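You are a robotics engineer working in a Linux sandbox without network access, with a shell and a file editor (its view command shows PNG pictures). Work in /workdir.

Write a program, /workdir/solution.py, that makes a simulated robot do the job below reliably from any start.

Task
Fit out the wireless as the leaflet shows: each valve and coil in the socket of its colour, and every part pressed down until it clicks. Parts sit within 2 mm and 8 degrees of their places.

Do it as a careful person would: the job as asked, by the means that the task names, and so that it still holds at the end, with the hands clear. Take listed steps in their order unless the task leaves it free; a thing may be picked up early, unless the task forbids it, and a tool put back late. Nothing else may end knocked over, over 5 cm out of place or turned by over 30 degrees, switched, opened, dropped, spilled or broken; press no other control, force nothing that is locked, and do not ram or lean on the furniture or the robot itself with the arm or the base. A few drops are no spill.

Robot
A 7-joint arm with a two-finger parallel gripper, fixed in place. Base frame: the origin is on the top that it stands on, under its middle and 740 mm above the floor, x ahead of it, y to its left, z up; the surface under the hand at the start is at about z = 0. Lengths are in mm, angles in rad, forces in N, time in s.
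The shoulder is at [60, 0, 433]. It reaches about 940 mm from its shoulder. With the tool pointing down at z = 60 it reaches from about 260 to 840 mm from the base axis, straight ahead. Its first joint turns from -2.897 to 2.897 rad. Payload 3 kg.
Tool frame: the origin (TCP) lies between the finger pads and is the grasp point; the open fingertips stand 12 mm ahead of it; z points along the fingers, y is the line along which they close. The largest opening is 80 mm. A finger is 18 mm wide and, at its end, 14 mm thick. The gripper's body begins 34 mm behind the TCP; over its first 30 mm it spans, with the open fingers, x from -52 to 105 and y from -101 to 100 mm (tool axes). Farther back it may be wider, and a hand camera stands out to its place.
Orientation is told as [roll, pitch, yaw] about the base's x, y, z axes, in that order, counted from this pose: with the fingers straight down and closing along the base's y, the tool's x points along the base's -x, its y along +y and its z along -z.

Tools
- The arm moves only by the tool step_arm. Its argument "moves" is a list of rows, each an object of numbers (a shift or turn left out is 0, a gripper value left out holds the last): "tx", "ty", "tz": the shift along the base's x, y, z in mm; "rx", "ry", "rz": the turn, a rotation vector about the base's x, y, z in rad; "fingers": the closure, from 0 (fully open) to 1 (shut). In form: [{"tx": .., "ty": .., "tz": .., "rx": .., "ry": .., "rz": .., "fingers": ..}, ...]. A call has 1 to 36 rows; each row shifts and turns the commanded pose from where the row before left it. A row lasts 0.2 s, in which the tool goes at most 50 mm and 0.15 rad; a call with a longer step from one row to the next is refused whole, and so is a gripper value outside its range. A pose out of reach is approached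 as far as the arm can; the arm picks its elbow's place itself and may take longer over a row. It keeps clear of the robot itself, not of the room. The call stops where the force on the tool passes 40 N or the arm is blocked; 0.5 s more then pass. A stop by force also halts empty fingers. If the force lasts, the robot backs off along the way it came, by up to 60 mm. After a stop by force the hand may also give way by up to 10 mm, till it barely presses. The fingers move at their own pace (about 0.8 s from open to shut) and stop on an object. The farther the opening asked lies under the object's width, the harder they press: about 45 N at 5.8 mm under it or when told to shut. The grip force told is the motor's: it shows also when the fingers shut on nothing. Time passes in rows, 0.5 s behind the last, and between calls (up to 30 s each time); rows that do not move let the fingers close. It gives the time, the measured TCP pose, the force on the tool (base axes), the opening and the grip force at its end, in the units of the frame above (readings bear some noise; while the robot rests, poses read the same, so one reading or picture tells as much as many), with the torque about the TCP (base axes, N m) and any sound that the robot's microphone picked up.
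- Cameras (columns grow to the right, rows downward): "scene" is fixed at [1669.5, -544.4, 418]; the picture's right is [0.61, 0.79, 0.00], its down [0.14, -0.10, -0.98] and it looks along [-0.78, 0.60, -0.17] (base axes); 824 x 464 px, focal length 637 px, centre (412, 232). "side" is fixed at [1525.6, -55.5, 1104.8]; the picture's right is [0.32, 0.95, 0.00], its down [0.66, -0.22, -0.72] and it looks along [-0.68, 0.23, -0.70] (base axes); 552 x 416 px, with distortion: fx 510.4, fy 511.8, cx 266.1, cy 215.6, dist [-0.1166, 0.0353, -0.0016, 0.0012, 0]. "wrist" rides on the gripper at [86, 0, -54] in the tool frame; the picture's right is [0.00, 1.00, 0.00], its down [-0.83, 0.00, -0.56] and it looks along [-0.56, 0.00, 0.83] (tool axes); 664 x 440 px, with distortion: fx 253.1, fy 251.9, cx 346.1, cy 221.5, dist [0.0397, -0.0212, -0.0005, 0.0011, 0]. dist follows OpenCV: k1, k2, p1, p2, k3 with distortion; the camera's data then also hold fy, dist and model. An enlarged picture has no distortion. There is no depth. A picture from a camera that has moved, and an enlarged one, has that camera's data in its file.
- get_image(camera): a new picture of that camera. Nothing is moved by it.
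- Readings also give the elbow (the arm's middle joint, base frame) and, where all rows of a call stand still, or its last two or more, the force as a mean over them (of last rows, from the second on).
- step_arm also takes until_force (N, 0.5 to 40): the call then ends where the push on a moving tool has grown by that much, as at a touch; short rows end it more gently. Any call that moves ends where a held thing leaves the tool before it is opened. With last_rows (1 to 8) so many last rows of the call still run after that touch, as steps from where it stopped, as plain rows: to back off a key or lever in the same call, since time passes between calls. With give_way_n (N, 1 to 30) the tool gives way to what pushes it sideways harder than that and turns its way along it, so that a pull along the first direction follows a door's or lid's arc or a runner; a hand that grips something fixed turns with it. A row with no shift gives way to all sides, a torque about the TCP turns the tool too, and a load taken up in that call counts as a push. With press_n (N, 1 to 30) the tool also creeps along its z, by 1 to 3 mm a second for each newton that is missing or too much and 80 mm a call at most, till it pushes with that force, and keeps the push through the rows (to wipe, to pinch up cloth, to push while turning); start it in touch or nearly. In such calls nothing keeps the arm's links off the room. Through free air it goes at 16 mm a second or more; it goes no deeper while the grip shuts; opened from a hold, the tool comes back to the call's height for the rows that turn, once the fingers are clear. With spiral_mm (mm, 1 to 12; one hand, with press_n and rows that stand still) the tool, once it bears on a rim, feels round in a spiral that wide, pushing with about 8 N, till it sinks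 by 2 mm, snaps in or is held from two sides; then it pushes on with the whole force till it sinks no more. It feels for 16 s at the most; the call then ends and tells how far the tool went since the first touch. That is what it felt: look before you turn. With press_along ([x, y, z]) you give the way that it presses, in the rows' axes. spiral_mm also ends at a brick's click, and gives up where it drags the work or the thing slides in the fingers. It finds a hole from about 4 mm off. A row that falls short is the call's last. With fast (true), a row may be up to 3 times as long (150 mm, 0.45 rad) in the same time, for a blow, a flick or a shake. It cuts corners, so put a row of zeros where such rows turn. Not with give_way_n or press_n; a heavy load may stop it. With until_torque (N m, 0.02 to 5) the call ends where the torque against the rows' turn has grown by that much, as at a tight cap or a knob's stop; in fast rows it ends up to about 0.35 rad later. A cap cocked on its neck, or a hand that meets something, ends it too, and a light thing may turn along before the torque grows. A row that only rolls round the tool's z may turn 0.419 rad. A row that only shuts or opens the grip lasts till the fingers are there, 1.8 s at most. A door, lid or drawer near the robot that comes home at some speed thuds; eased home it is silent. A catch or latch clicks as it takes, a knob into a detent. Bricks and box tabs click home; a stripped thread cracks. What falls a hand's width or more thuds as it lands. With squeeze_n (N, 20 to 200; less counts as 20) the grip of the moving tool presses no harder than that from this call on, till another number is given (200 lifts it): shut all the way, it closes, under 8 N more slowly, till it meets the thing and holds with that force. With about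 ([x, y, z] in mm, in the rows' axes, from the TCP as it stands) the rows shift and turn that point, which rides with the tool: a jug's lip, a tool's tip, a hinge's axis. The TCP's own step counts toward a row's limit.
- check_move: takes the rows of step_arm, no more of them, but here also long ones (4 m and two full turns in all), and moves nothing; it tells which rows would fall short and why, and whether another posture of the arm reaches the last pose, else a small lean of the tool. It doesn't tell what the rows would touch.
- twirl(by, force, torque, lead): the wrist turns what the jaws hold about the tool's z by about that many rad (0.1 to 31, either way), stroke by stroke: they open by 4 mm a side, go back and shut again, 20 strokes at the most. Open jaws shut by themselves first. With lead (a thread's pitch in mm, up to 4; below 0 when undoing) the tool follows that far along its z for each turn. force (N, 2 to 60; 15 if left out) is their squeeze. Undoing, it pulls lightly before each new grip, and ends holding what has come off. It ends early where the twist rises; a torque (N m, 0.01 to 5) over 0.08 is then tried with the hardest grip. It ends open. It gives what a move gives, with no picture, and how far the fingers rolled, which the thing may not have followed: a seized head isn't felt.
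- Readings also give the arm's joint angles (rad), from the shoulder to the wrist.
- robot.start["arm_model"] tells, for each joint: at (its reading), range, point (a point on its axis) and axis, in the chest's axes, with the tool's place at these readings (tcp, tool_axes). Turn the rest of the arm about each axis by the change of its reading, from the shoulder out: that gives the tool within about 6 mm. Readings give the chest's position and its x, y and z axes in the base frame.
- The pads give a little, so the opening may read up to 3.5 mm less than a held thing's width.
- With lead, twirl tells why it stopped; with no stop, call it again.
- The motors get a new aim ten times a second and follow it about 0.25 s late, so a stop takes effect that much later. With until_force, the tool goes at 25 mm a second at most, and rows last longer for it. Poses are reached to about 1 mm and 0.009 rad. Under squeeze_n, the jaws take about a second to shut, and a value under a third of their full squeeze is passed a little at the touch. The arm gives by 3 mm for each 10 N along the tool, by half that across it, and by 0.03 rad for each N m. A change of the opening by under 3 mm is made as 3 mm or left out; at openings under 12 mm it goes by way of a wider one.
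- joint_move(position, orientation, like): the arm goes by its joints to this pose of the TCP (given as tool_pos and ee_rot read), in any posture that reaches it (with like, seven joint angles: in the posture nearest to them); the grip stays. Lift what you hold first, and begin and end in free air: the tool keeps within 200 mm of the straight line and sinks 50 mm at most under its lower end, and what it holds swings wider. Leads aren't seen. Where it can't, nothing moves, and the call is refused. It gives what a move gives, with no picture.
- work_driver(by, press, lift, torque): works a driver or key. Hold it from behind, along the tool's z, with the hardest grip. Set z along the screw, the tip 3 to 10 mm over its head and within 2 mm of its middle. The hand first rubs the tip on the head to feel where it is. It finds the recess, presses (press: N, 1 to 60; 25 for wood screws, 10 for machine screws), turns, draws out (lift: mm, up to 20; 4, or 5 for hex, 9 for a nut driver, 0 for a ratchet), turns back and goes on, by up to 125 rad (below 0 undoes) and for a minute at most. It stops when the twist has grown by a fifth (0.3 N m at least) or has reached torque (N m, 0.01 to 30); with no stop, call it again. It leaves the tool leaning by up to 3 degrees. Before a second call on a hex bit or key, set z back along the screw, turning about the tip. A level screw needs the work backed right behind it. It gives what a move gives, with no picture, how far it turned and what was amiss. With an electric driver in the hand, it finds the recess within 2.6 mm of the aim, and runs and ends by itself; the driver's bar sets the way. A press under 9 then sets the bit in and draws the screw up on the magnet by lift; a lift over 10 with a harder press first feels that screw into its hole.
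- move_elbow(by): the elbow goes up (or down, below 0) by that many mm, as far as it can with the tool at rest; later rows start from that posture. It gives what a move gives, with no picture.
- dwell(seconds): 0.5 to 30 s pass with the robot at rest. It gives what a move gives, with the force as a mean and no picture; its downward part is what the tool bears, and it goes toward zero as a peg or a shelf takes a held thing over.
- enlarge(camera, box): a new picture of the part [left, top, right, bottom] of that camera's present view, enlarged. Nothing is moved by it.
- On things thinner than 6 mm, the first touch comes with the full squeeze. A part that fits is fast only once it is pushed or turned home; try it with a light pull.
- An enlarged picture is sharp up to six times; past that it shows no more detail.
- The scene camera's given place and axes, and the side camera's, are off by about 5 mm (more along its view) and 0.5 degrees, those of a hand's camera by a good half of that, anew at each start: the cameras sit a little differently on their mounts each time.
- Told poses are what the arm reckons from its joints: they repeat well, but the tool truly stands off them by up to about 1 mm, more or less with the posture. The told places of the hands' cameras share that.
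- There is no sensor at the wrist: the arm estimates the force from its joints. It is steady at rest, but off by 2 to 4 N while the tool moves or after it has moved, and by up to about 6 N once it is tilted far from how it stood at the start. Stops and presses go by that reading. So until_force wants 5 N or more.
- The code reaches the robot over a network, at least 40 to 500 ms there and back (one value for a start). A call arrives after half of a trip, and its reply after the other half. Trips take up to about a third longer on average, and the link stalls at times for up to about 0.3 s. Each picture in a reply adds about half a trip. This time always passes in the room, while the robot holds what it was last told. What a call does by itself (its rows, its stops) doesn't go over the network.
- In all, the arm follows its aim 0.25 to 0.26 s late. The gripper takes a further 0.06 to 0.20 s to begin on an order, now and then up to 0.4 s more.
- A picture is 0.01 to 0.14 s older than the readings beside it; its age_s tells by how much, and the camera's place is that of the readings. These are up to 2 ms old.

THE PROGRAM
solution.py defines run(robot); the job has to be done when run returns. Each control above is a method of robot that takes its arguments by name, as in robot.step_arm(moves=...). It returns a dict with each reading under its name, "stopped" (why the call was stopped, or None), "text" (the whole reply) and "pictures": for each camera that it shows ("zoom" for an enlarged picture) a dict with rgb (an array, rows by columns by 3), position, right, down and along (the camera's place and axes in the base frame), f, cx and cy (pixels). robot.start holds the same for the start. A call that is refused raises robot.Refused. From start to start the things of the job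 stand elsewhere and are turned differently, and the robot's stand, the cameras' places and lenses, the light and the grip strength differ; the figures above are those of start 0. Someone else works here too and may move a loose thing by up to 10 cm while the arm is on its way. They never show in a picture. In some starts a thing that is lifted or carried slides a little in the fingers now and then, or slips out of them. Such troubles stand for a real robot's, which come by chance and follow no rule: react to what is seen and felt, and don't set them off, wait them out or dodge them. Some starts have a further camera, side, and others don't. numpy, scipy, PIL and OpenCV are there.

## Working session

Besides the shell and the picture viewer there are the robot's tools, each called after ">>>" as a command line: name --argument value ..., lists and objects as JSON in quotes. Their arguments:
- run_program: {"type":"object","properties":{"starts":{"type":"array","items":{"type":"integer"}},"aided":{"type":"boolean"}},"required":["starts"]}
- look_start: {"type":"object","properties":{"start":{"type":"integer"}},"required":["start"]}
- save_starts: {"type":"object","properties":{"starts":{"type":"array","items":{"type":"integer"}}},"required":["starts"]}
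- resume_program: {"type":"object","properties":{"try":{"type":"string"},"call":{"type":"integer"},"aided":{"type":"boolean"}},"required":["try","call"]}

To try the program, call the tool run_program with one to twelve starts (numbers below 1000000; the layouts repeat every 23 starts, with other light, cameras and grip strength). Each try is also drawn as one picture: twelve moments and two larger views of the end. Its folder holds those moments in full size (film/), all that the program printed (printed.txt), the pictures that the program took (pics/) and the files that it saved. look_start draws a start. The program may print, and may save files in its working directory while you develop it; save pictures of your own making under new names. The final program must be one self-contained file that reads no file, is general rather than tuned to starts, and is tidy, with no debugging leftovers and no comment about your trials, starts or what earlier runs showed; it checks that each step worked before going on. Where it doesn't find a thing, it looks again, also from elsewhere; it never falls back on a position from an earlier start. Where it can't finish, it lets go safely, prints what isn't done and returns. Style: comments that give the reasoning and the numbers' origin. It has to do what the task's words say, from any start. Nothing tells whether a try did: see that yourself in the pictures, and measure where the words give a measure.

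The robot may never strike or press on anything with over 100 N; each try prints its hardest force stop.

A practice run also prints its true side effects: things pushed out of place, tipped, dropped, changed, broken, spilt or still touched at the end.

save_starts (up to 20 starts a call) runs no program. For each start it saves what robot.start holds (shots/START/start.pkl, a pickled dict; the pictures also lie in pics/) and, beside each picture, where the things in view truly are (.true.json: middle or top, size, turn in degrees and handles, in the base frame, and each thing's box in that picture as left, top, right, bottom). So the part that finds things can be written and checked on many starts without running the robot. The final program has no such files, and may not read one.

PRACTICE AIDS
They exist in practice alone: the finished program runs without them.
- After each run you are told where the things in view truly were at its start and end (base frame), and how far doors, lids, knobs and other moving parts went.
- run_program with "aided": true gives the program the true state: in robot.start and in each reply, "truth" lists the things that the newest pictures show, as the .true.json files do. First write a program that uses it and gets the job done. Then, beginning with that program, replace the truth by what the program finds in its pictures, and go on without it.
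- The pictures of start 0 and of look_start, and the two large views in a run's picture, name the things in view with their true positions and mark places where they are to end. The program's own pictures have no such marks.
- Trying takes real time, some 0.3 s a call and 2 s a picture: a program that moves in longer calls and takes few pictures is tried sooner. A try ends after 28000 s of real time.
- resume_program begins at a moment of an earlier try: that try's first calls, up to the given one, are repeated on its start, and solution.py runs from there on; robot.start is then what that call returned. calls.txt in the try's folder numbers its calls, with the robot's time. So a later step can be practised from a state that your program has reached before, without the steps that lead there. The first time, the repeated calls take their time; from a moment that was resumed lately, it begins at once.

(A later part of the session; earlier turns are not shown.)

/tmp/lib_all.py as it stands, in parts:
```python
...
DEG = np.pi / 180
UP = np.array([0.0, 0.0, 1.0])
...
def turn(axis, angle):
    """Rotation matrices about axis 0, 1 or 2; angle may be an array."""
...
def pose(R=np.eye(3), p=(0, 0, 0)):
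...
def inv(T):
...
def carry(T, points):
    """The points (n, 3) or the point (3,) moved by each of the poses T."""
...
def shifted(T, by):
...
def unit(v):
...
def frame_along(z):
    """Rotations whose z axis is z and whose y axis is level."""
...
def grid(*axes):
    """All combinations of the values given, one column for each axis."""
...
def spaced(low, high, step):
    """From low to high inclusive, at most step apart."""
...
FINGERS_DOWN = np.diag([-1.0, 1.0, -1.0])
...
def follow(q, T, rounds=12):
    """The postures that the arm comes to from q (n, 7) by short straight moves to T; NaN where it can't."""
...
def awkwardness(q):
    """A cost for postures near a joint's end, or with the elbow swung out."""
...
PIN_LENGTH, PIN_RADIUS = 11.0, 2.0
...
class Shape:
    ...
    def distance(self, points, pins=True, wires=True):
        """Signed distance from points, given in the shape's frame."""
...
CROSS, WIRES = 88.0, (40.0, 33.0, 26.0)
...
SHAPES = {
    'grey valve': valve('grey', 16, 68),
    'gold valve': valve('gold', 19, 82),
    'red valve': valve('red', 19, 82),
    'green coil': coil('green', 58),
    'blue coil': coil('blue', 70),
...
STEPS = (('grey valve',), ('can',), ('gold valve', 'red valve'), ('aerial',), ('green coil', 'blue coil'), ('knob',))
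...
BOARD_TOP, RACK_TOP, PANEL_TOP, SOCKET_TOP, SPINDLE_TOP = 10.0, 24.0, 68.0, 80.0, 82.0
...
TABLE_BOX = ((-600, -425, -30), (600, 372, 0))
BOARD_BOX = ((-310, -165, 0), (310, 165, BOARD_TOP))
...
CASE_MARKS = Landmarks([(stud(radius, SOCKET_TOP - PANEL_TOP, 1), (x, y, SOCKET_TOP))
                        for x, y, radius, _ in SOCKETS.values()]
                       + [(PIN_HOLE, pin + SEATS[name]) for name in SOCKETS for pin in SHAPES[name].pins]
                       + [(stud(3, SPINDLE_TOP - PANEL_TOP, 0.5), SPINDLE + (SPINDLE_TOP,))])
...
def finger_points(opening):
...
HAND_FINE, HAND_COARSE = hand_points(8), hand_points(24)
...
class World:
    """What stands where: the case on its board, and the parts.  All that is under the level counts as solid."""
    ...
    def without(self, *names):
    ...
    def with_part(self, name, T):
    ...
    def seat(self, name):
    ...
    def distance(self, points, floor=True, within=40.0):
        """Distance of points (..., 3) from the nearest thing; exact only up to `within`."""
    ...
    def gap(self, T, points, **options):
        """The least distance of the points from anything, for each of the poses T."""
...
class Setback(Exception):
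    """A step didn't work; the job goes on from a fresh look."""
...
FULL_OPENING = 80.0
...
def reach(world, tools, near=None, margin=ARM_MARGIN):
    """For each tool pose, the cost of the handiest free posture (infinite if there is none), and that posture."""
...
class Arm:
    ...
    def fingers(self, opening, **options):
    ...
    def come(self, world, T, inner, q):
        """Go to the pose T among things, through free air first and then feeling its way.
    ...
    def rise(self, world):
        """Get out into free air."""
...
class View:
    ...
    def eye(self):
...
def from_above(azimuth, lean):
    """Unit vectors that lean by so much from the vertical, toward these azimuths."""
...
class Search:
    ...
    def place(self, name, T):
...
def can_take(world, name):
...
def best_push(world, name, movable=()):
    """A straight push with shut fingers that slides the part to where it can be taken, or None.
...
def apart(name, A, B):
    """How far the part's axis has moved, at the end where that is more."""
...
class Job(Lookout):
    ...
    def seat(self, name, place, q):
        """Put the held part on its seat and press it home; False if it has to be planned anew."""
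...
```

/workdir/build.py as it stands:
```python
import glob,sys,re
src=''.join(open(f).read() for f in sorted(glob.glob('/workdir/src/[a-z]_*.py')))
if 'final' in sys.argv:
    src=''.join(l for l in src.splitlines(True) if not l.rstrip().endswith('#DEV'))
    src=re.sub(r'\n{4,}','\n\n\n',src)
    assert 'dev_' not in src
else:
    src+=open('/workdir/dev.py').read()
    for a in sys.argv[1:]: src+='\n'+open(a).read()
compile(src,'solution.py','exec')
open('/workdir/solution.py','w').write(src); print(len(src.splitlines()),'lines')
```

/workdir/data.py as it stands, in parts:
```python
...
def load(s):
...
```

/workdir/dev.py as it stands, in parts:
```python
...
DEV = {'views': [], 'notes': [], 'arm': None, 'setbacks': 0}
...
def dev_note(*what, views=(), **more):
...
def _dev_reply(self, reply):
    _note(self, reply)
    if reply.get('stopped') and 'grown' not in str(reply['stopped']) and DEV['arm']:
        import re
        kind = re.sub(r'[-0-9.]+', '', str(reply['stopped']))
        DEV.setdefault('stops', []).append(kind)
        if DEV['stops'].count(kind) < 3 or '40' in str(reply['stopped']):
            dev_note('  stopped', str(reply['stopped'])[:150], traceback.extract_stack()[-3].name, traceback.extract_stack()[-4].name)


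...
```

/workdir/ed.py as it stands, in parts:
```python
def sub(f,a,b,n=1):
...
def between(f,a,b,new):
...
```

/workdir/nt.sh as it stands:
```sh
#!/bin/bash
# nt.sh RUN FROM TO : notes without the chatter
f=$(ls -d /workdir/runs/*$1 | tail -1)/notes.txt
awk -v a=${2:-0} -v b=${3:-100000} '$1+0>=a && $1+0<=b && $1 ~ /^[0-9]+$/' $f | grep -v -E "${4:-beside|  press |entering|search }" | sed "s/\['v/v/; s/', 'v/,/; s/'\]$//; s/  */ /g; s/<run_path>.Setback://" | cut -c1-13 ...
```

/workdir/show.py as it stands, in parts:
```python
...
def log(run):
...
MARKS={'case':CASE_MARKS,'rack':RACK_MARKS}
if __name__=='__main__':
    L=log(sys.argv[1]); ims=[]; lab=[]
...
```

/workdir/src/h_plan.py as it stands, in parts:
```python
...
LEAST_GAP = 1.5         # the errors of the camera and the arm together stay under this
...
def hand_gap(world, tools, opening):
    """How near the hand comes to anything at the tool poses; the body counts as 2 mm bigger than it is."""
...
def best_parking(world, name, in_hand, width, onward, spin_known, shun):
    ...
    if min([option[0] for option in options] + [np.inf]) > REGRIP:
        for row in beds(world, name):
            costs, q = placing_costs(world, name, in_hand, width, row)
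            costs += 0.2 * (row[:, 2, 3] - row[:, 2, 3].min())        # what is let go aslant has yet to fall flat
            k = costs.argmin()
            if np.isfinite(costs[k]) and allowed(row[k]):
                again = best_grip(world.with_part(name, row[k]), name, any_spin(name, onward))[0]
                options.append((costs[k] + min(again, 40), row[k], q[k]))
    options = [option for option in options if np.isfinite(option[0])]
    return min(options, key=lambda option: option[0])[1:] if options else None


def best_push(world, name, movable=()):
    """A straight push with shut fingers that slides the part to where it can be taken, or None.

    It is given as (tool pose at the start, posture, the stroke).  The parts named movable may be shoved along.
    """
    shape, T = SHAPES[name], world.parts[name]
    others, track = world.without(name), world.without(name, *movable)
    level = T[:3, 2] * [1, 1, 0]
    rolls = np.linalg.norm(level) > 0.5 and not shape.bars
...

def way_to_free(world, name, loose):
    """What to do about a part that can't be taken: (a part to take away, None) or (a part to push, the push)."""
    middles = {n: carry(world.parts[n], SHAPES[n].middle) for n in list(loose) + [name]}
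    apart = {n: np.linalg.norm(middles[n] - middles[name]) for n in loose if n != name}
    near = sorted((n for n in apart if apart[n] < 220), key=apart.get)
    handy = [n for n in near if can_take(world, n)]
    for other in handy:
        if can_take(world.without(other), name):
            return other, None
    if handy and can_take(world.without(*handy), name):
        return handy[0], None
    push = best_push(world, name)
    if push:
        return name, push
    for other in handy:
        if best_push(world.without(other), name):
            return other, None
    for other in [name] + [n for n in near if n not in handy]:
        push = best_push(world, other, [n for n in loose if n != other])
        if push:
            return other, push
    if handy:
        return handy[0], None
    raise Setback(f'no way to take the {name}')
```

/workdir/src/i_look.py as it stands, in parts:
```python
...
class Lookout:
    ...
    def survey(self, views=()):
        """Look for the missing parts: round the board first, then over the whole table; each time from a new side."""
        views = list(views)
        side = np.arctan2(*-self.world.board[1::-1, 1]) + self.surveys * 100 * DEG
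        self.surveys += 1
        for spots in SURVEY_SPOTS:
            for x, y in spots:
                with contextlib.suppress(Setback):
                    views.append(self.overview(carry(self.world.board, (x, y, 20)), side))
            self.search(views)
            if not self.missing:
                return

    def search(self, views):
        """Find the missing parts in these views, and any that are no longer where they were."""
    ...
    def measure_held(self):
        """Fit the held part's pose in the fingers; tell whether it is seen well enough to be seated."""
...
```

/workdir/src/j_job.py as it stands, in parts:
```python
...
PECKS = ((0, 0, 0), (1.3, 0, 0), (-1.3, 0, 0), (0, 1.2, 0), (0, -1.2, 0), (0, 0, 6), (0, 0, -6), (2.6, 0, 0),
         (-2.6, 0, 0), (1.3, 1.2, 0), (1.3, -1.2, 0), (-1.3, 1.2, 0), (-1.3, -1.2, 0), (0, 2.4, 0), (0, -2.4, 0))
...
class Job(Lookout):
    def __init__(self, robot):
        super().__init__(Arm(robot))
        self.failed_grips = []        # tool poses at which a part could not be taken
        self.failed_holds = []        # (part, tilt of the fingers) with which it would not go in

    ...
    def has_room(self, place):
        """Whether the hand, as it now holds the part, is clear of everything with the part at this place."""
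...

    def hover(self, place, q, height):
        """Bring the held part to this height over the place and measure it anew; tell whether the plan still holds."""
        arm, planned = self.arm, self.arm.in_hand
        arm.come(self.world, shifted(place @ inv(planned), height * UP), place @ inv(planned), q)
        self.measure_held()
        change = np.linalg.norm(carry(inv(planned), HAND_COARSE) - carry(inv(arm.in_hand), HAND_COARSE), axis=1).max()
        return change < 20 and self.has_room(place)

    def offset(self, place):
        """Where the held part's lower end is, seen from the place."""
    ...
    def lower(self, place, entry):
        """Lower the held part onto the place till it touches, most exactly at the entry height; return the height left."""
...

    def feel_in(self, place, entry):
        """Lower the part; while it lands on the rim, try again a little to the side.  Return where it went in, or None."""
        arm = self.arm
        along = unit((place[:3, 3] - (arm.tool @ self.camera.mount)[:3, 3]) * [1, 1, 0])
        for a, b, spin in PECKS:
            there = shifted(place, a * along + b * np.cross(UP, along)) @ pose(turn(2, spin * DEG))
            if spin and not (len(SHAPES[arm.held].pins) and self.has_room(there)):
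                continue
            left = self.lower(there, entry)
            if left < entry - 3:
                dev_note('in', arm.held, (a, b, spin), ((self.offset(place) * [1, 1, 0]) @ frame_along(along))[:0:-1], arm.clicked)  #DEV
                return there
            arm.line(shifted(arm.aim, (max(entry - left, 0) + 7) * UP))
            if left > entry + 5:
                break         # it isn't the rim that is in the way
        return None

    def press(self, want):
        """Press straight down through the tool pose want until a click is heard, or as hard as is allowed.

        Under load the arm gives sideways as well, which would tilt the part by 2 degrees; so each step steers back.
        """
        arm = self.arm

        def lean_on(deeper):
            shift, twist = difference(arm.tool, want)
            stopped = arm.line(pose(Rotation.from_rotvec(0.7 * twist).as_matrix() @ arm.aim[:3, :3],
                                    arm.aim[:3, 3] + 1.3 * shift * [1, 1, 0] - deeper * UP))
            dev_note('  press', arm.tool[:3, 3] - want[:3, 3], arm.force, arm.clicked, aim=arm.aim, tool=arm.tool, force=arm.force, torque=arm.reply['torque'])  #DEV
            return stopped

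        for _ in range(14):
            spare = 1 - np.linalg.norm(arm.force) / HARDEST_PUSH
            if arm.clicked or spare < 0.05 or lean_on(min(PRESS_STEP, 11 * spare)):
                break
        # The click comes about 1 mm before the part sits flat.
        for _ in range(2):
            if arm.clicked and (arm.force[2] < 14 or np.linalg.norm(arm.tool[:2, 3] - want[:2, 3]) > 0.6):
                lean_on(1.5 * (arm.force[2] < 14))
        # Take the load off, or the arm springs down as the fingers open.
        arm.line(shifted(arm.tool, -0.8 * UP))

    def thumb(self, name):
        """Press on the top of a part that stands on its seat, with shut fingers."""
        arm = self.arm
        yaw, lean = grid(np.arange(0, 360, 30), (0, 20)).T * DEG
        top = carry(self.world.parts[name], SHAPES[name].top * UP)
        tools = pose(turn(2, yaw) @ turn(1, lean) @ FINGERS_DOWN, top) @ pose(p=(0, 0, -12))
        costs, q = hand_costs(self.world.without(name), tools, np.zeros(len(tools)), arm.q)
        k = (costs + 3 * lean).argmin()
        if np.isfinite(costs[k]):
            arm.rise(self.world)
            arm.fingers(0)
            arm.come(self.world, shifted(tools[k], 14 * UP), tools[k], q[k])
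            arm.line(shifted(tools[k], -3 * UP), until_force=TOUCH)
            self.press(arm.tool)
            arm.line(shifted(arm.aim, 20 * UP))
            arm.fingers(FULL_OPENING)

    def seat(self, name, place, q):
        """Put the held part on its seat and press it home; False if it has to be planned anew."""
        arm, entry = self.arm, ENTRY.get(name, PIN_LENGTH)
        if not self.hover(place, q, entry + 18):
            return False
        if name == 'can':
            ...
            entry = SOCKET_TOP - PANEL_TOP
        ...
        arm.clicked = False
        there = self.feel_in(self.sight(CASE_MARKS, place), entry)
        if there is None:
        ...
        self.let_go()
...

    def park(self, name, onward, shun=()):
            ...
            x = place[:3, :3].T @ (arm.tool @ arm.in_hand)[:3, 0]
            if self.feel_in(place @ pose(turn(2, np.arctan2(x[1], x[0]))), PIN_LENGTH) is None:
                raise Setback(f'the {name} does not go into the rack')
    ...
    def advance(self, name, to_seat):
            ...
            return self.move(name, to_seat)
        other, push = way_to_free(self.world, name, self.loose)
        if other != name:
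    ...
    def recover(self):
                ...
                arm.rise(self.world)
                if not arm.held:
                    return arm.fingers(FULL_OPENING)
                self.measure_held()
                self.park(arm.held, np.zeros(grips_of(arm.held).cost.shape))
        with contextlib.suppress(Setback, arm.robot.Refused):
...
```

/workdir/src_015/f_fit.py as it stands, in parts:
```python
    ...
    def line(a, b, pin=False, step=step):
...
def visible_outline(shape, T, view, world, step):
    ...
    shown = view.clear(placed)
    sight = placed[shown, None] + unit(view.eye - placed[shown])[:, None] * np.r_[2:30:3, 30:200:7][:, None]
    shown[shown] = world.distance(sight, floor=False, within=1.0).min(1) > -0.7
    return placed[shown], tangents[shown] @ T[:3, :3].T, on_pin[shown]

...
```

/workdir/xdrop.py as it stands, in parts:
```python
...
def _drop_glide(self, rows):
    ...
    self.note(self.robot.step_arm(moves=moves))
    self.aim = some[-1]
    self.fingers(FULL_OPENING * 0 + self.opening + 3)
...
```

View /workdir/pics/a.png

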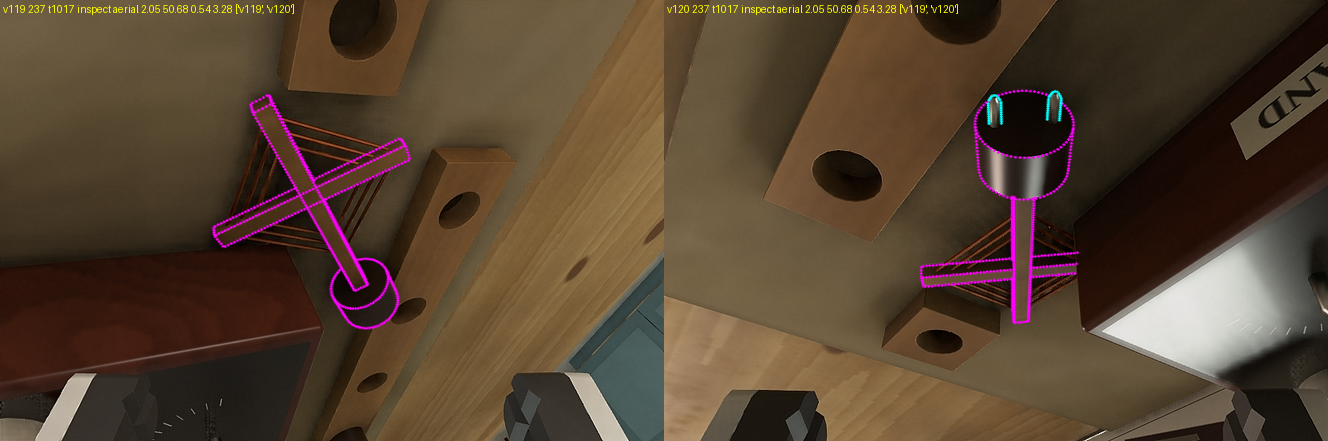

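```bash
cd /workdir; cat > t28.py <<'EOF'
# offline: random fallen poses -> is there a way?
from data import *
import sys,time
np.set_printoptions(suppress=True,precision=2,linewidth=200)
gt=pickle.load(open('gt.pkl','rb'))
def cases():
    out=[]
    for s in range(23):
        g=gt[s]; out.append(g['case'] if isinstance(g,dict) and 'case' in g else g[0])
    return out
CASES=cases()
def fallen(name,rng):
    shape=SHAPES[name]; case=CASES[rng.integers(23)]
    step=next(k for k,n in enumerate(STEPS) if name in n)
    W=World(case); W=World(case,{n:W.seat(n) for ns in STEPS[:step+1] for n in ns if n!=name})
    while True:
        xy=rng.uniform((-260,-130),(260,200))
        if name=='knob':
            R=[np.eye(3),turn(1,np.pi),turn(1,121*DEG)][rng.integers(3)]
        elif shape.bars: R=turn(1,np.pi/2+np.arctan2(12,115))@turn(2,np.pi/2+np.pi*rng.integers(2))
        elif name=='can' and rng.random()<0.2: R=np.eye(3)
        else: R=turn(1,np.pi/2)@turn(2,rng.uniform(0,7))
        T=pose(turn(2,rng.uniform(0,7))@R)@pose(p=-shape.middle)
        T=shifted(T,np.r_[xy,(10 if xy[1]<165 else 0)-carry(T,shape.hull)[:,2].min()])
        T=W.board@T
        g=W.gap(T,shape.hull,floor=False)
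        if g>-0.5 and (g<12 or rng.random()<0.15): return W.with_part(name,T)
if __name__=='__main__':
    rng=np.random.default_rng(int(sys.argv[1])); bad=[]
    for name in sys.argv[3:]:
        name=name.replace('_',' '); res=[]
        for i in range(int(sys.argv[2])):
            W=fallen(name,rng); t=time.time()
            r='take' if can_take(W,name) else 'push' if best_push(W,name) else 'NONE'
            res.append(r)
            T=inv(W.board)@W.parts[name]
            if r=='NONE': bad.append((name,W.case,W.parts)); print('  ',name,carry(T,SHAPES[name].middle).round(),T[:3,2].round(1),'base',carry(W.parts[name],SHAPES[name].middle).round(),'%.0fs'%(time.time()-t),flush=True)
        print(name,{k:res.count(k) for k in set(res)},flush=True)
    pickle.dump(bad,open('bad%s.pkl'%sys.argv[1],'wb'))
EOF
python - <<'EOF'
import pickle
g=pickle.load(open('/workdir/gt.pkl','rb')); print(type(g), type(g[0]), list(g[0])[:12] if isinstance(g[0],dict) else [type(x) for x in g[0]])
EOF
export OMP_NUM_THREADS=1 OPENBLAS_NUM_THREADS=1; (timeout 550 python t28.py 1 30 aerial can knob > o1.txt 2>&1 & timeout 550 python t28.py 2 30 gold_valve blue_coil grey_valve > o2.txt 2>&1; wait); cat o1.txt o2.txt
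```

```text
<class 'dict'> <class 'dict'> ['case', 'corr', 'parts']
   aerial [-194.  136.   21.] [ 0.3  0.9 -0.1] base [237.  -4.  21.] 1s
   aerial [-192.   21.   21.] [-0.5 -0.8 -0.1] base [218. 238.  21.] 1s
   aerial [-226.   95.   21.] [ 0.7 -0.7 -0.1] base [ 96. 256.  21.] 0s
   aerial [-188.  177.   11.] [ 0.7 -0.7 -0.1] base [ 62. 242.  11.] 0s
aerial {'push': 3, 'NONE': 4, 'take': 23}
   can [-173.  184.   25.] [ 0.9 -0.4  0. ] base [186. 178.  25.] 1s
   can [-236.  175.   25.] [-0.1  1.   0. ] base [ 64. 194.  25.] 0s
   can [-189.  172.   25.] [0.9 0.5 0. ] base [183. 157.  25.] 1s
can {'push': 4, 'NONE': 3, 'take': 23}
   knob [-163.   87.   28.] [ 0.4 -0.8 -0.5] base [ 53. 317.  28.] 1s
   knob [132. 166.  14.] [0. 0. 1.] base [415. 379.  14.] 3s
   knob [ 80. 179.  14.] [0. 0. 1.] base [559. 489.  14.] 2s
   knob [-201.  193.   18.] [-0.7 -0.5 -0.5] base [503. 622.  18.] 2s
   knob [176. 142.  28.] [ 0.8  0.4 -0.5] base [462. 464.  28.] 1s
   knob [-165.  165.   18.] [ 0.3  0.8 -0.5] base [275. 169.  18.] 3s
   knob [ 84. 181.  18.] [ 0.8  0.3 -0.5] base [565. 391.  19.] 1s
knob {'push': 3, 'NONE': 7, 'take': 20}
   gold valve [ -4. 172.  19.] [ 1.  -0.1  0. ] base [314. 358.  19.] 6s
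   gold valve [ 54. 172.  19.] [-1.  -0.2  0. ] base [ 19. 536.  19.] 3s
   gold valve [-163.   18.   29.] [-0.1 -1.   0. ] base [123. 317.  29.] 3s
   gold valve [124. 199.  19.] [-0.7  0.7  0. ] base [605. 509.  19.] 1s
gold valve {'NONE': 4, 'push': 5, 'take': 21}
   blue coil [251. 143.  29.] [1.  0.2 0. ] base [ 440. -130.   29.] 6s
   blue coil [-200.  178.   19.] [-0.4 -0.9  0. ] base [171. 154.  19.] 1s
blue coil {'NONE': 2, 'push': 2, 'take': 26}
   grey valve [-190.  193.   16.] [0.9 0.5 0. ] base [ 46. 241.  16.] 1s
grey valve {'NONE': 1, 'push': 5, 'take': 24}
```

```bash
cd /workdir; ./nt.sh 018_start12 178 199 "zzz"; grep -h -A6 -E "park .* \[0. 0. 1.\]" runs/01[4-8]*/notes.txt | grep -E "touched|sight| in " | cut -c1-100 | head -50
```

```text
178 t730 park blue coil [ -80. -105. 24.] [0. 0. 1.] 
179 t742 spin blue coil 0 13.46 all 0 33.29 
180 t742 held blue coil 0.64 True 1.08 h70 a50 t100 v88,89
181 t742 sight 0.26 [-0.54 -1.4 0.93] v90
182 t749 entering [ 0.29 0.13 12.75] [-0.13 -0.14 -0. ] 
183 t750 touched [ 0.5 -0.81 9.25] [-0.4 2.5 0.3] 
184 t758 entering [-0.49 0.33 12.16] [0.28 0.25 0.08] 
185 t760 touched [-0.29 0.6 8.85] [0.4 3. 0.8] 
186 t763 entering [ 0.31 -0.3 13.85] [-0.13 -0.14 -0. ] 
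187 t765 touched [0.08 0.2 8.95] [-1.1 -0.3 0.7] 
188 t773 entering [ 1.06 0.03 11.97] [-0.01 -0.27 0.01] 
189 t774 touched [-0.13 0.29 8.06] [-0.2 2.1 1.1] 
190 t779 entering [ 0.13 0.09 12.94] [ 0.01 0.26 -0.04] 
191 t780 touched [0.93 0.09 6.84] [-0.4 2.3 2.6] 
192 t780 in blue coil (0, -1.2, 0) [ 0.6 -1.92] True 
193 t785 == next aerial [] 
194 t804 inspect aerial 2.03 50.98 0.53 0.92 v91,92
195 t804 beside green coil 2.27 22.54 0.65 0.67 v91,92
196 t816 inspect green coil 1.82 41.11 0.73 0.84 v93,94
197 t816 spin green coil 4 16.21 all 4 16.21 
198 t816 beside blue coil -2.69 18.61 0.10 2.46 v93,94
199 t816 !! SETBACK  the blue coil is not where it was 
181 t809 sight 0.37 [-0.85 -0.43  0.25] ['v88']
183 t814   touched [ 0.08 -0.27 -1.21] [0.3 0.4 5.6] 
184 t814 in aerial (0, 0, 0) [-0.19 -0.2 ] True 
159 t514 sight 0.65 [-0.39  0.76 -0.11] ['v67']
161 t520   touched [-0.23 -0.55  0.72] [ 1.3  2.5 -0.3] 
162 t520 in green coil (0, 0, 0) [-0.54  0.24] True 
114 t384 sight 0.66 [ 0.35  0.65 -0.76] ['v52']
116 t394   touched [ 0.35 -0.41 -0.01] [ 0.6 -2.7  0.1] 
117 t394 in aerial (0, 0, 0) [-0.35 -0.41] True 
245 t867 sight 0.50 [ 1.25  0.16 -0.04] ['v126']
247 t875   touched [ 0.15 -0.91  0.51] [ 0.4 -1.4  0.7] 
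248 t875 in blue coil (0, 0, 0) [-0.9  0.2] True 
238 t869 sight 0.64 [-0.62  0.57 -0.06] ['v99']
240 t877   touched [ 0.26  0.34 -0.7 ] [0.9 0.5 3.2] 
241 t877 in blue coil (0, 0, 0) [-0.3 -0.3] True 
124 t355 sight 0.43 [-0.55  1.05  0.46] ['v59']
126 t360   touched [ 0.78  0.37 -1.41] [0.7 1.1 1.5] 
127 t360 in aerial (0, 0, 0) [0.7  0.51] True 
140 t416 sight 0.45 [0.2  0.65 0.75] ['v67']
142 t422   touched [-0.1   0.59 -1.49] [ 0.3 -0.8  4. ] 
143 t422 in red valve (0, 0, 0) [ 0.45 -0.39] True 
223 t615 sight 0.66 [0.33 1.01 0.34] ['v100']
225 t621   touched [ 0.47 -0.22  0.24] [ 0.7 -1.2  1.2] 
226 t621 in green coil (0, 0, 0) [-0.47  0.23] True 
225 t696 sight 0.38 [ 0.8  -0.58  0.31] ['v95']
227 t704   touched [-0.22 -0.08 -1.17] [-2.7  0.3  5.1] 
228 t704 in blue coil (0, 0, 0) [0.2  0.13] False 
29 t148 sight 0.59 [-0.   -0.44 -0.17] ['v18']
31 t159   touched [ 0.64 -0.18 -0.22] [ 1.5 -0.2  3.8] 
32 t159 in red valve (0, 0, 0) [ 0.14 -0.65] False 
117 t321 sight 0.50 [-1.73  0.27 -0.59] ['v52']
119 t328   touched [ 0.8  -0.56  0.29] [ 0.8 -3.4  0.5] 
120 t328 in aerial (0, 0, 0) [-0.77 -0.61] True 
116 t414 sight 0.57 [ 0.81  0.84 -0.04] ['v52']
118 t422   touched [ 0.    0.39 -0.12] [0.3 1.7 3.4] 
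119 t422 in aerial (0, 0, 0) [ 0.38 -0.1 ] True 
153 t526 sight 0.49 [1.05 0.17 0.  ] ['v69']
155 t539   touched [ 0.8  -0.11  0.03] [0.6 2.6 1.5] 
156 t539 in green coil (0, 0, 0) [-0.8  -0.07] True 
192 t651 sight 0.40 [ 1.25  0.68 -0.22] ['v86']
194 t661   touched [ 0.13  0.55 -0.11] [-0.8  1.3  1.8] 
82 t291 sight 0.68 [-0.46 -0.7  -0.11] ['v41']
84 t297   touched [-0.16  0.09 -1.33] [2.4 0.8 6.2] 
85 t297 in gold valve (0, 0, 0) [-0.01  0.19] True 
234 t669 sight 0.60 [-0.25  0.11 -0.68] ['v118']
236 t675   touched [-0.46 -0.23  0.44] [ 1.  -0.6  3.1] 
237 t675 in blue coil (0, 0, 0) [0.05 0.51] True 
35 t160 sight 0.48 [0.54 0.3  0.51] ['v23']
37 t166   touched [ 0.68  0.26 -2.06] [ 1.6 -1.5  4.8] 
38 t166 in grey valve (0, 0, 0) [-0.38 -0.62] False 
```

```bash
cd /workdir; python show.py 018_start12 180,181,v91 0.9; python - <<'EOF'
from show import *
np.set_printoptions(suppress=True,precision=2,linewidth=200)
L=log('018_start12'); n=L['notes'][180]; B=inv(World(L['case']).board)
for k in (89,90):
    t=[t for t in L['views'][k].truth if 'blue' in t['name'] and 'coil' in t['name']][0]
    print(t['centre'],t.get('tilt'),carry(B,np.array(t['centre'])))
T=n['items'][0][1]; print(carry(T,SHAPES['blue coil'].middle),T[:3,2])
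EOF
```

```text
[456.0, 108.0, 78.0] 0 [ -80.1  -105.73   77.73]
[456.0, 108.0, 78.0] 0 [ -80.1  -105.73   77.73]
[456.46 107.38  78.39] [-0. -0.  1.]
```

View /workdir/pics/a.png

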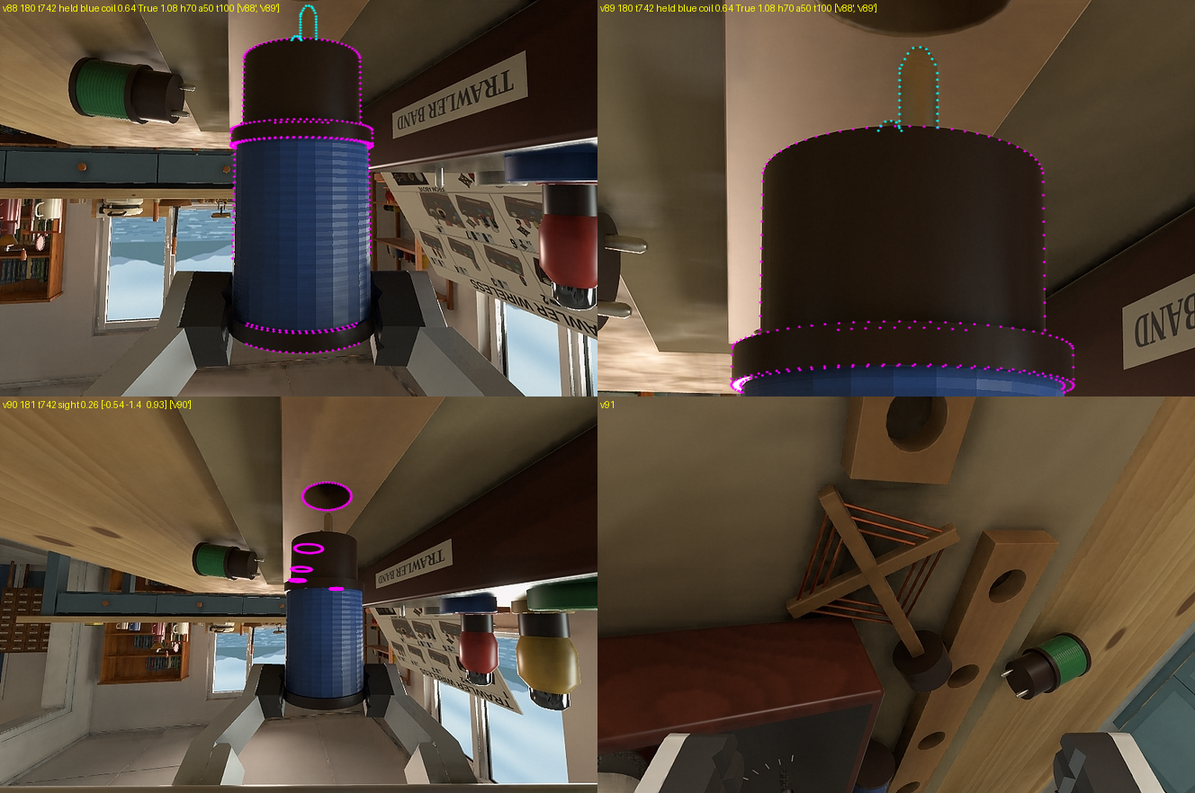

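```bash
cd /workdir; cat ed.py; python - <<'EOF'
from ed import *
# occlusion rays reach the eye
sub('f_fit.py','''    sight = placed[shown, None] + unit(view.eye - placed[shown])[:, None] * np.r_[2:30:3, 30:200:7][:, None]
    shown[shown] = world.distance(sight, floor=False, within=1.0).min(1) > -0.7
''','''    back = view.eye - placed[shown, None]
    sight = placed[shown, None] + unit(back) * np.minimum(np.r_[2:30:3, 30:200:7, 200:500:15][:, None],
                                                          np.linalg.norm(back, axis=-1, keepdims=True))
    shown[shown] = world.distance(sight, floor=False, within=1.0).min(1) > -0.7
''')
sub('i_look.py','''            self.search(views)
            if not self.missing:''','''            if not views:
                raise Setback('no place to look from')
            self.search(views)
            if not self.missing:''')
between('j_job.py','    def feel_in(','    def press(','''    def feel_in(self, place, entry, enough):
        """Lower the part till no more than enough is left; while it lands on the rim, try a little to the side.

        Return the place where it went in, or None.
        """
        arm = self.arm
        along = unit((place[:3, 3] - (arm.tool @ self.camera.mount)[:3, 3]) * [1, 1, 0])
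        for a, b, spin in PECKS:
            there = shifted(place, a * along + b * np.cross(UP, along)) @ pose(turn(2, spin * DEG))
            if spin and not (len(SHAPES[arm.held].pins) and self.has_room(there)):
                continue
            left = self.lower(there, entry)
            if left < enough:
                dev_note('in', arm.held, (a, b, spin), ((self.offset(place) * [1, 1, 0]) @ frame_along(along))[:0:-1], arm.clicked)  #DEV
                return there
            arm.line(shifted(arm.aim, (max(entry - left, 0) + 9) * UP))
            # A touch may swing the part in the fingers; and one that comes early isn't the rim's.
            if not self.still_held_well(place) or left > entry + 5:
                break
        return None

''')
sub('j_job.py','''    def hover(self, place, q, height):
        """Bring the held part to this height over the place and measure it anew; tell whether the plan still holds."""
        arm, planned = self.arm, self.arm.in_hand
        arm.come(self.world, shifted(place @ inv(planned), height * UP), place @ inv(planned), q)
        self.measure_held()
        change = np.linalg.norm(carry(inv(planned), HAND_COARSE) - carry(inv(arm.in_hand), HAND_COARSE), axis=1).max()
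        return change < 20 and self.has_room(place)
''','''    def still_held_well(self, place):
        """Measure the held part anew; tell whether the hand can still bring it to the place about as planned."""
        planned = carry(inv(self.arm.in_hand), HAND_COARSE)
        self.measure_held()
        change = np.linalg.norm(carry(inv(self.arm.in_hand), HAND_COARSE) - planned, axis=1).max()
        return change < 20 and self.has_room(place)

    def hover(self, place, q, height):
        """Bring the held part to this height over the place; tell whether the plan still holds."""
        tool = place @ inv(self.arm.in_hand)
        self.arm.come(self.world, shifted(tool, height * UP), tool, q)
        return self.still_held_well(place)
''')
sub('j_job.py','self.feel_in(self.sight(CASE_MARKS, place), entry)','self.feel_in(self.sight(CASE_MARKS, place), entry, entry - 3)')
sub('j_job.py','np.arctan2(x[1], x[0]))), PIN_LENGTH) is None','np.arctan2(x[1], x[0]))), PIN_LENGTH, 2.5) is None')
sub('j_job.py','''                if not arm.held:
                    return arm.fingers(FULL_OPENING)
''','''                if not arm.held:
                    arm.rise(self.room)
                    return arm.fingers(FULL_OPENING)
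''')
EOF
sed -i "s/if reply.get('stopped') and 'grown' not in str(reply\['stopped'\])/if reply.get('stopped') and 'as much as was asked' not in str(reply['stopped'])/" dev.py
sed -i "s/    self.aim = some\[-1\]/    self.aim = self.tool if self.reply['stopped'] else some[-1]/" xdrop.py; grep -n "self.aim" xdrop.py; grep -n "as much" dev.py
```

```text
def sub(f,a,b,n=1):
    f='/workdir/src/'+f if not f.startswith('/') else f
    s=open(f).read(); assert s.count(a)>=1,(f,a); open(f,'w').write(s.replace(a,b) if n==0 else s.replace(a,b,n))
def between(f,a,b,new):
    f='/workdir/src/'+f
    s=open(f).read(); i=s.index(a); j=s.index(b,i+1) if b else len(s); open(f,'w').write(s[:i]+new+s[j:])
23:    self.aim = self.tool if self.reply['stopped'] else some[-1]
68:    if reply.get('stopped') and 'as much as was asked' not in str(reply['stopped']) and DEV['arm']:
```

```bash
cd /workdir; python - <<'EOF'
from ed import *
between('h_plan.py','def best_push(','def way_to_free(','''def push_at(world, name, target, way, length):
    """The best way for shut fingers to come down behind this point of the part and push it so far along.

    It is given as (cost, tool pose at the start, posture, the stroke).
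    """
    shape, T, others = SHAPES[name], world.parts[name], world.without(name)
    quarter, sideways, forward, height = grid(range(4), range(-45, 46, 15), range(-40, 41, 20), (4, 10)).T
    tools = pose(turn(2, np.arctan2(way[1], way[0])) @ turn(0, sideways * DEG) @ turn(1, forward * DEG)
                 @ turn(2, quarter * np.pi / 2) @ FINGERS_DOWN, target) @ pose(p=(0, 0, -6))
    lowest = carry(T, shape.hull)[:, 2].min() + height
    tools = shifted(tools, (lowest - carry(tools, finger_points(0))[..., 2].min(1))[:, None] * UP)
    # Start as near behind the part as the hand can come down without touching it.
    behind = shifted(tools[:, None], -spaced(11, 110, 3)[:, None] * way)
    clear = shape.distance(carry(inv(T) @ behind, finger_points(0)[::2])).min(-1) > 5
    tools = behind[np.arange(len(tools)), clear.argmax(1)][clear.any(1)]
    gap = np.min([hand_gap(world, shifted(tools, up * UP), 0) for up in (0, 15, 35)], 0)
    for step in spaced(10, length + 6, 15):
        some = gap > LEAST_GAP
        gap[some] = np.minimum(gap[some], hand_gap(others, shifted(tools[some], step * way), 0))
    tools, gap = tools[gap > LEAST_GAP], gap[gap > LEAST_GAP]
    costs, q = reach(others, tools)
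    some = np.isfinite(costs)
    if not some.any():
        return (np.inf,)
    last = follow(q[some], shifted(tools[some], length * way))
    costs[some] += np.where(np.isnan(last).any(1), np.inf, awkwardness(np.nan_to_num(last)))
    costs += 8 * np.exp(-gap / 2.5) + 2 * (1 + tools[:, 2, 2])
    k = costs.argmin()
    return costs[k], tools[k], q[k], (length + 6) * way


def cheapest(options):
    """What follows the cost in the cheapest of the options, or None if none is possible."""
    best = min(options, key=lambda option: option[0], default=(np.inf,))
    return best[1:] if np.isfinite(best[0]) else None


def edge_distances(world, points):
    """How far the points lie outside the table's edge, and outside the board's."""
    x, y, _ = carry(inv(world.board), points).T
    return [np.max([low[0] - x, x - high[0], low[1] - y, y - high[1]], 0) for low, high in (TABLE_BOX, BOARD_BOX)]


def best_push(world, name, movable=()):
    """A push that slides the part straight to where it can be taken, or None.  The movable parts may go along."""
    shape, T, track = SHAPES[name], world.parts[name], world.without(name, *movable)
    level = T[:3, 2] * [1, 1, 0]
    rolls = np.linalg.norm(level) > 0.5 and not shape.bars
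    ways = [world.board[:3, :3] @ unit(np.array(way, float)) for way in [(1, 0, 0), (0, 1, 0), (1, 1, 0), (1, -1, 0)]]
    ways = ways[:2] + [unit(level)] if rolls else ways
    options = []
    for way in ways + [-way for way in ways]:
        lengths = spaced(10, 280, 10)
        path = shifted(T, lengths[:, None] * way)
        table, board = edge_distances(world, carry(path, shape.middle))
        free = (track.gap(path, shape.hull, floor=False) > -3) & (table < max(table[0] + 1, -80))
        # What rolls over the board's edge would run away.
        if board[0] > 0 or rolls and abs(way @ level) < 0.9:
            free &= board * np.sign(board[0]) > min(abs(board[0]) - 1, 40)
        free = np.minimum.accumulate(free)
        length = next((length for length, there in list(zip(lengths[free], path[free]))[1::2]
                       if can_take(track.with_part(name, there), name)), None)
        if length is not None:
            length = min(length + 20, lengths[free][-1])
            ends = carry(T, np.outer([shape.bottom, shape.top], UP))
            rear = (ends @ way).argmin()
            target = (ends[rear] + ends.mean(0)) / 2 if abs(way @ level) > 0.5 else ends.mean(0)
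            cost, *push = push_at(world, name, target, way, length)
            # A part rolls off when pushed from the side, and a valve swerves when pushed on its dome.
            cost += length / 60 + 4 * np.linalg.norm(np.cross(way, level)) + 1.5 * (rear and name.endswith('valve'))
            options.append((cost, *push))
    return cheapest(options)


def nudge(world, name, tried):
    """For a part that no straight push frees: a short push that turns one end toward more room, or None.

    Pushes like the ones tried before, given as (where the fingers began, the stroke), are put last.
    """
    shape, T, others = SHAPES[name], world.parts[name], world.without(name)
    hull = carry(T, shape.hull)

    def room(point):
        """The hand needs about 70 mm from all that is as high as the case, and the arm 450 mm from its base."""
        return (others.distance(np.r_[point[:2], PANEL_TOP - 5], floor=False, within=70.0)
                + 0.4 * min(np.linalg.norm(point[:2]), 450))

    spots = [z * UP for z in (8, shape.middle[2], shape.top - 8)] + [(x, 0, CROSS) for x in (-40, 40) if shape.bars]
    hopes = []
    for target, way in itertools.product(carry(T, spots), from_above(np.arange(0, 360, 22.5) * DEG, np.pi / 2)):
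        near, lengths = hull[np.linalg.norm(hull - target, axis=1) < 22], spaced(10, 50, 10)
        free = others.gap(pose(p=lengths[:, None] * way), near, floor=False) > -3
        length = lengths[np.minimum.accumulate(free)].max(initial=0)
        if length >= 20 and edge_distances(world, (target + length * way)[None])[0] < -60:
            hopes.append((room(target + length * way) - room(target), target, way, length))
    options = []
    for gain, target, way, length in sorted(hopes, key=lambda hope: -hope[0]):
        cost, *push = push_at(world, name, target, way, length)
        if push:
            again = sum(np.linalg.norm(push[0][:3, 3] - start) < 30 and unit(stroke) @ way > 0.8 for start, stroke in tried)
            options.append((cost - gain / 4 + 10 * again, *push))
        if len(options) > 11:
            break
    return cheapest(options)


''')
sub('h_plan.py','''    options = [option for option in options if np.isfinite(option[0])]
    return min(options, key=lambda option: option[0])[1:] if options else None
''','''    return cheapest(options)
''')
sub('h_plan.py','def way_to_free(world, name, loose):','def way_to_free(world, name, loose, tried):')
sub('h_plan.py','''    if handy:
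        return handy[0], None
    raise Setback(f'no way to take the {name}')''','''    hemming = [n for n in handy if apart[n] < 130]
    push = None if hemming else nudge(world, name, tried)
    if push:
        return name, push
    if handy:
        return handy[0], None
    raise Setback(f'no way to take the {name}')''')
sub('j_job.py','way_to_free(self.world, name, self.loose)','way_to_free(self.world, name, self.loose, self.pushes)',0)
sub('j_job.py','''        self.failed_holds = []''','''        self.pushes = []              # where the fingers began, and the stroke
        self.failed_holds = []''')
sub('j_job.py','''        arm.fingers(0)
        arm.come(self.world, start, shifted(start, stroke), q)''','''        self.pushes.append((start[:3, 3], stroke))
        arm.fingers(0)
        arm.come(self.world, start, shifted(start, stroke), q)''')
EOF
cat > t29.py <<'EOF'
from data import *
import time
np.set_printoptions(suppress=True,precision=2,linewidth=200)
c,p,_=pickle.load(open('w27.pkl','rb'))
for name,case,parts in [('aerial',c,p)]+pickle.load(open('bad1.pkl','rb'))+pickle.load(open('bad2.pkl','rb')):
    W=World(case,parts); B=inv(W.board); T=B@parts[name]; t=time.time()
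    r=nudge(W,name,[])
    print(name,carry(T,SHAPES[name].middle).round(),T[:3,2].round(1),'r %.0f'%np.linalg.norm(parts[name][:2,3]),None if r is None else (carry(B,r[0][:3,3]).round(),(B[:3,:3]@r[2]).round()),'%.0fs'%(time.time()-t),flush=True)
EOF
OMP_NUM_THREADS=1 python t29.py
```

```text
aerial [150. -32.  21.] [ 0.8  0.6 -0.1] r 616 (array([ 82., -33.,  31.]), array([56.,  0.,  0.])) 9s
aerial [-194.  136.   21.] [ 0.3  0.9 -0.1] r 226 (array([-185.,  196.,   37.]), array([52., 21.,  0.])) 13s
aerial [-192.   21.   21.] [-0.5 -0.8 -0.1] r 317 (array([-238.,   42.,   36.]), array([ 40., -40.,   0.])) 6s
aerial [-226.   95.   21.] [ 0.7 -0.7 -0.1] r 217 (array([-170.,   74.,   37.]), array([-21., -52.,   0.])) 21s
aerial [-188.  177.   11.] [ 0.7 -0.7 -0.1] r 198 None 22sTraceback (most recent call last):
  File "/workdir/t29.py", line 7, in <module>
    r=nudge(W,name,[])
  File "/tmp/lib_all.py", line 1767, in nudge
    free = others.gap(pose(p=lengths[:, None] * way), near, floor=False) > -3
           ~~~~~~~~~~^^^^^^^^^^^^^^^^^^^^^^^^^^^^^^^^^^^^^^^^^^^^^^^^^^^
  File "/tmp/lib_all.py", line 501, in gap
    return self.distance(carry(T, points), **options).min(-1)
           ~~~~~~~~~~~~~~~~~~~~~~~~~~~~~~~~~~~~~~~~~~~~~~^^^^
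    return umr_minimum(a, axis, None, out, keepdims, initial, where)
ValueError: zero-size array to reduction operation minimum which has no identity
```

```bash
cd /workdir; python - <<'EOF'
from ed import *
sub('h_plan.py','''        near, lengths = hull[np.linalg.norm(hull - target, axis=1) < 22], spaced(10, 50, 10)
        free = others.gap(pose(p=lengths[:, None] * way), near, floor=False) > -3
''','''        away, lengths = np.linalg.norm(hull - target, axis=1), spaced(10, 50, 10)
        free = others.gap(pose(p=lengths[:, None] * way), hull[away < away.min() + 15], floor=False) > -3
''')
EOF
OMP_NUM_THREADS=1 python t29.py
```

```text
aerial [150. -32.  21.] [ 0.8  0.6 -0.1] r 616 (array([ 82., -33.,  31.]), array([56.,  0.,  0.])) 9s
aerial [-194.  136.   21.] [ 0.3  0.9 -0.1] r 226 (array([-185.,  196.,   37.]), array([52., 21.,  0.])) 13s
aerial [-192.   21.   21.] [-0.5 -0.8 -0.1] r 317 (array([-238.,   42.,   36.]), array([ 40., -40.,   0.])) 6s
aerial [-226.   95.   21.] [ 0.7 -0.7 -0.1] r 217 (array([-170.,   74.,   37.]), array([-21., -52.,   0.])) 21s
aerial [-188.  177.   11.] [ 0.7 -0.7 -0.1] r 198 None 24s
can [-173.  184.   25.] [ 0.9 -0.4  0. ] r 215 None 6s
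can [-236.  175.   25.] [-0.1  1.   0. ] r 228 None 4s
can [-189.  172.   25.] [0.9 0.5 0. ] r 203 (array([-171.,  237.,   20.]), array([ 10., -24.,   0.])) 6s
knob [-163.   87.   28.] [ 0.4 -0.8 -0.5] r 315 None 5s
knob [132. 166.  14.] [0. 0. 1.] r 562 None 4s
knob [ 80. 179.  14.] [0. 0. 1.] r 743 (array([ 55., 207.,  27.]), array([ 25., -25.,   0.])) 6s
knob [-201.  193.   18.] [-0.7 -0.5 -0.5] r 797 (array([-174.,  221.,   26.]), array([-40., -39.,   0.])) 4s
knob [176. 142.  28.] [ 0.8  0.4 -0.5] r 644 (array([214., 130.,  30.]), array([-24.,  10.,   0.])) 7s
knob [-165.  165.   18.] [ 0.3  0.8 -0.5] r 323 (array([-120.,  171.,   23.]), array([-56.,   0.,   0.])) 7s
knob [ 84. 181.  18.] [ 0.8  0.3 -0.5] r 676 (array([ 48., 213.,  26.]), array([ 18., -18.,   0.])) 6s
gold valve [ -4. 172.  19.] [ 1.  -0.1  0. ] r 442 (array([-71., 177.,  26.]), array([56.,  0.,  0.])) 8s
gold valve [ 54. 172.  19.] [-1.  -0.2  0. ] r 570 (array([-11., 176.,  23.]), array([56.,  0.,  0.])) 8s
gold valve [-163.   18.   29.] [-0.1 -1.   0. ] r 333 (array([-150.,  -40.,   35.]), array([-40.,  40.,   0.])) 6s
gold valve [124. 199.  19.] [-0.7  0.7  0. ] r 792 (array([ 97., 260.,  27.]), array([ 18., -42.,   0.])) 7s
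blue coil [251. 143.  29.] [1.  0.2 0. ] r 468 (array([319., 142.,  33.]), array([-56.,   0.,   0.])) 7s
blue coil [-200.  178.   19.] [-0.4 -0.9  0. ] r 242 None 7s
grey valve [-190.  193.   16.] [0.9 0.5 0. ] r 224 (array([-166.,  243.,   26.]), array([-21., -52.,   0.])) 9s
```

```bash
cd /workdir; python build.py
```

```text
2583 lines
```

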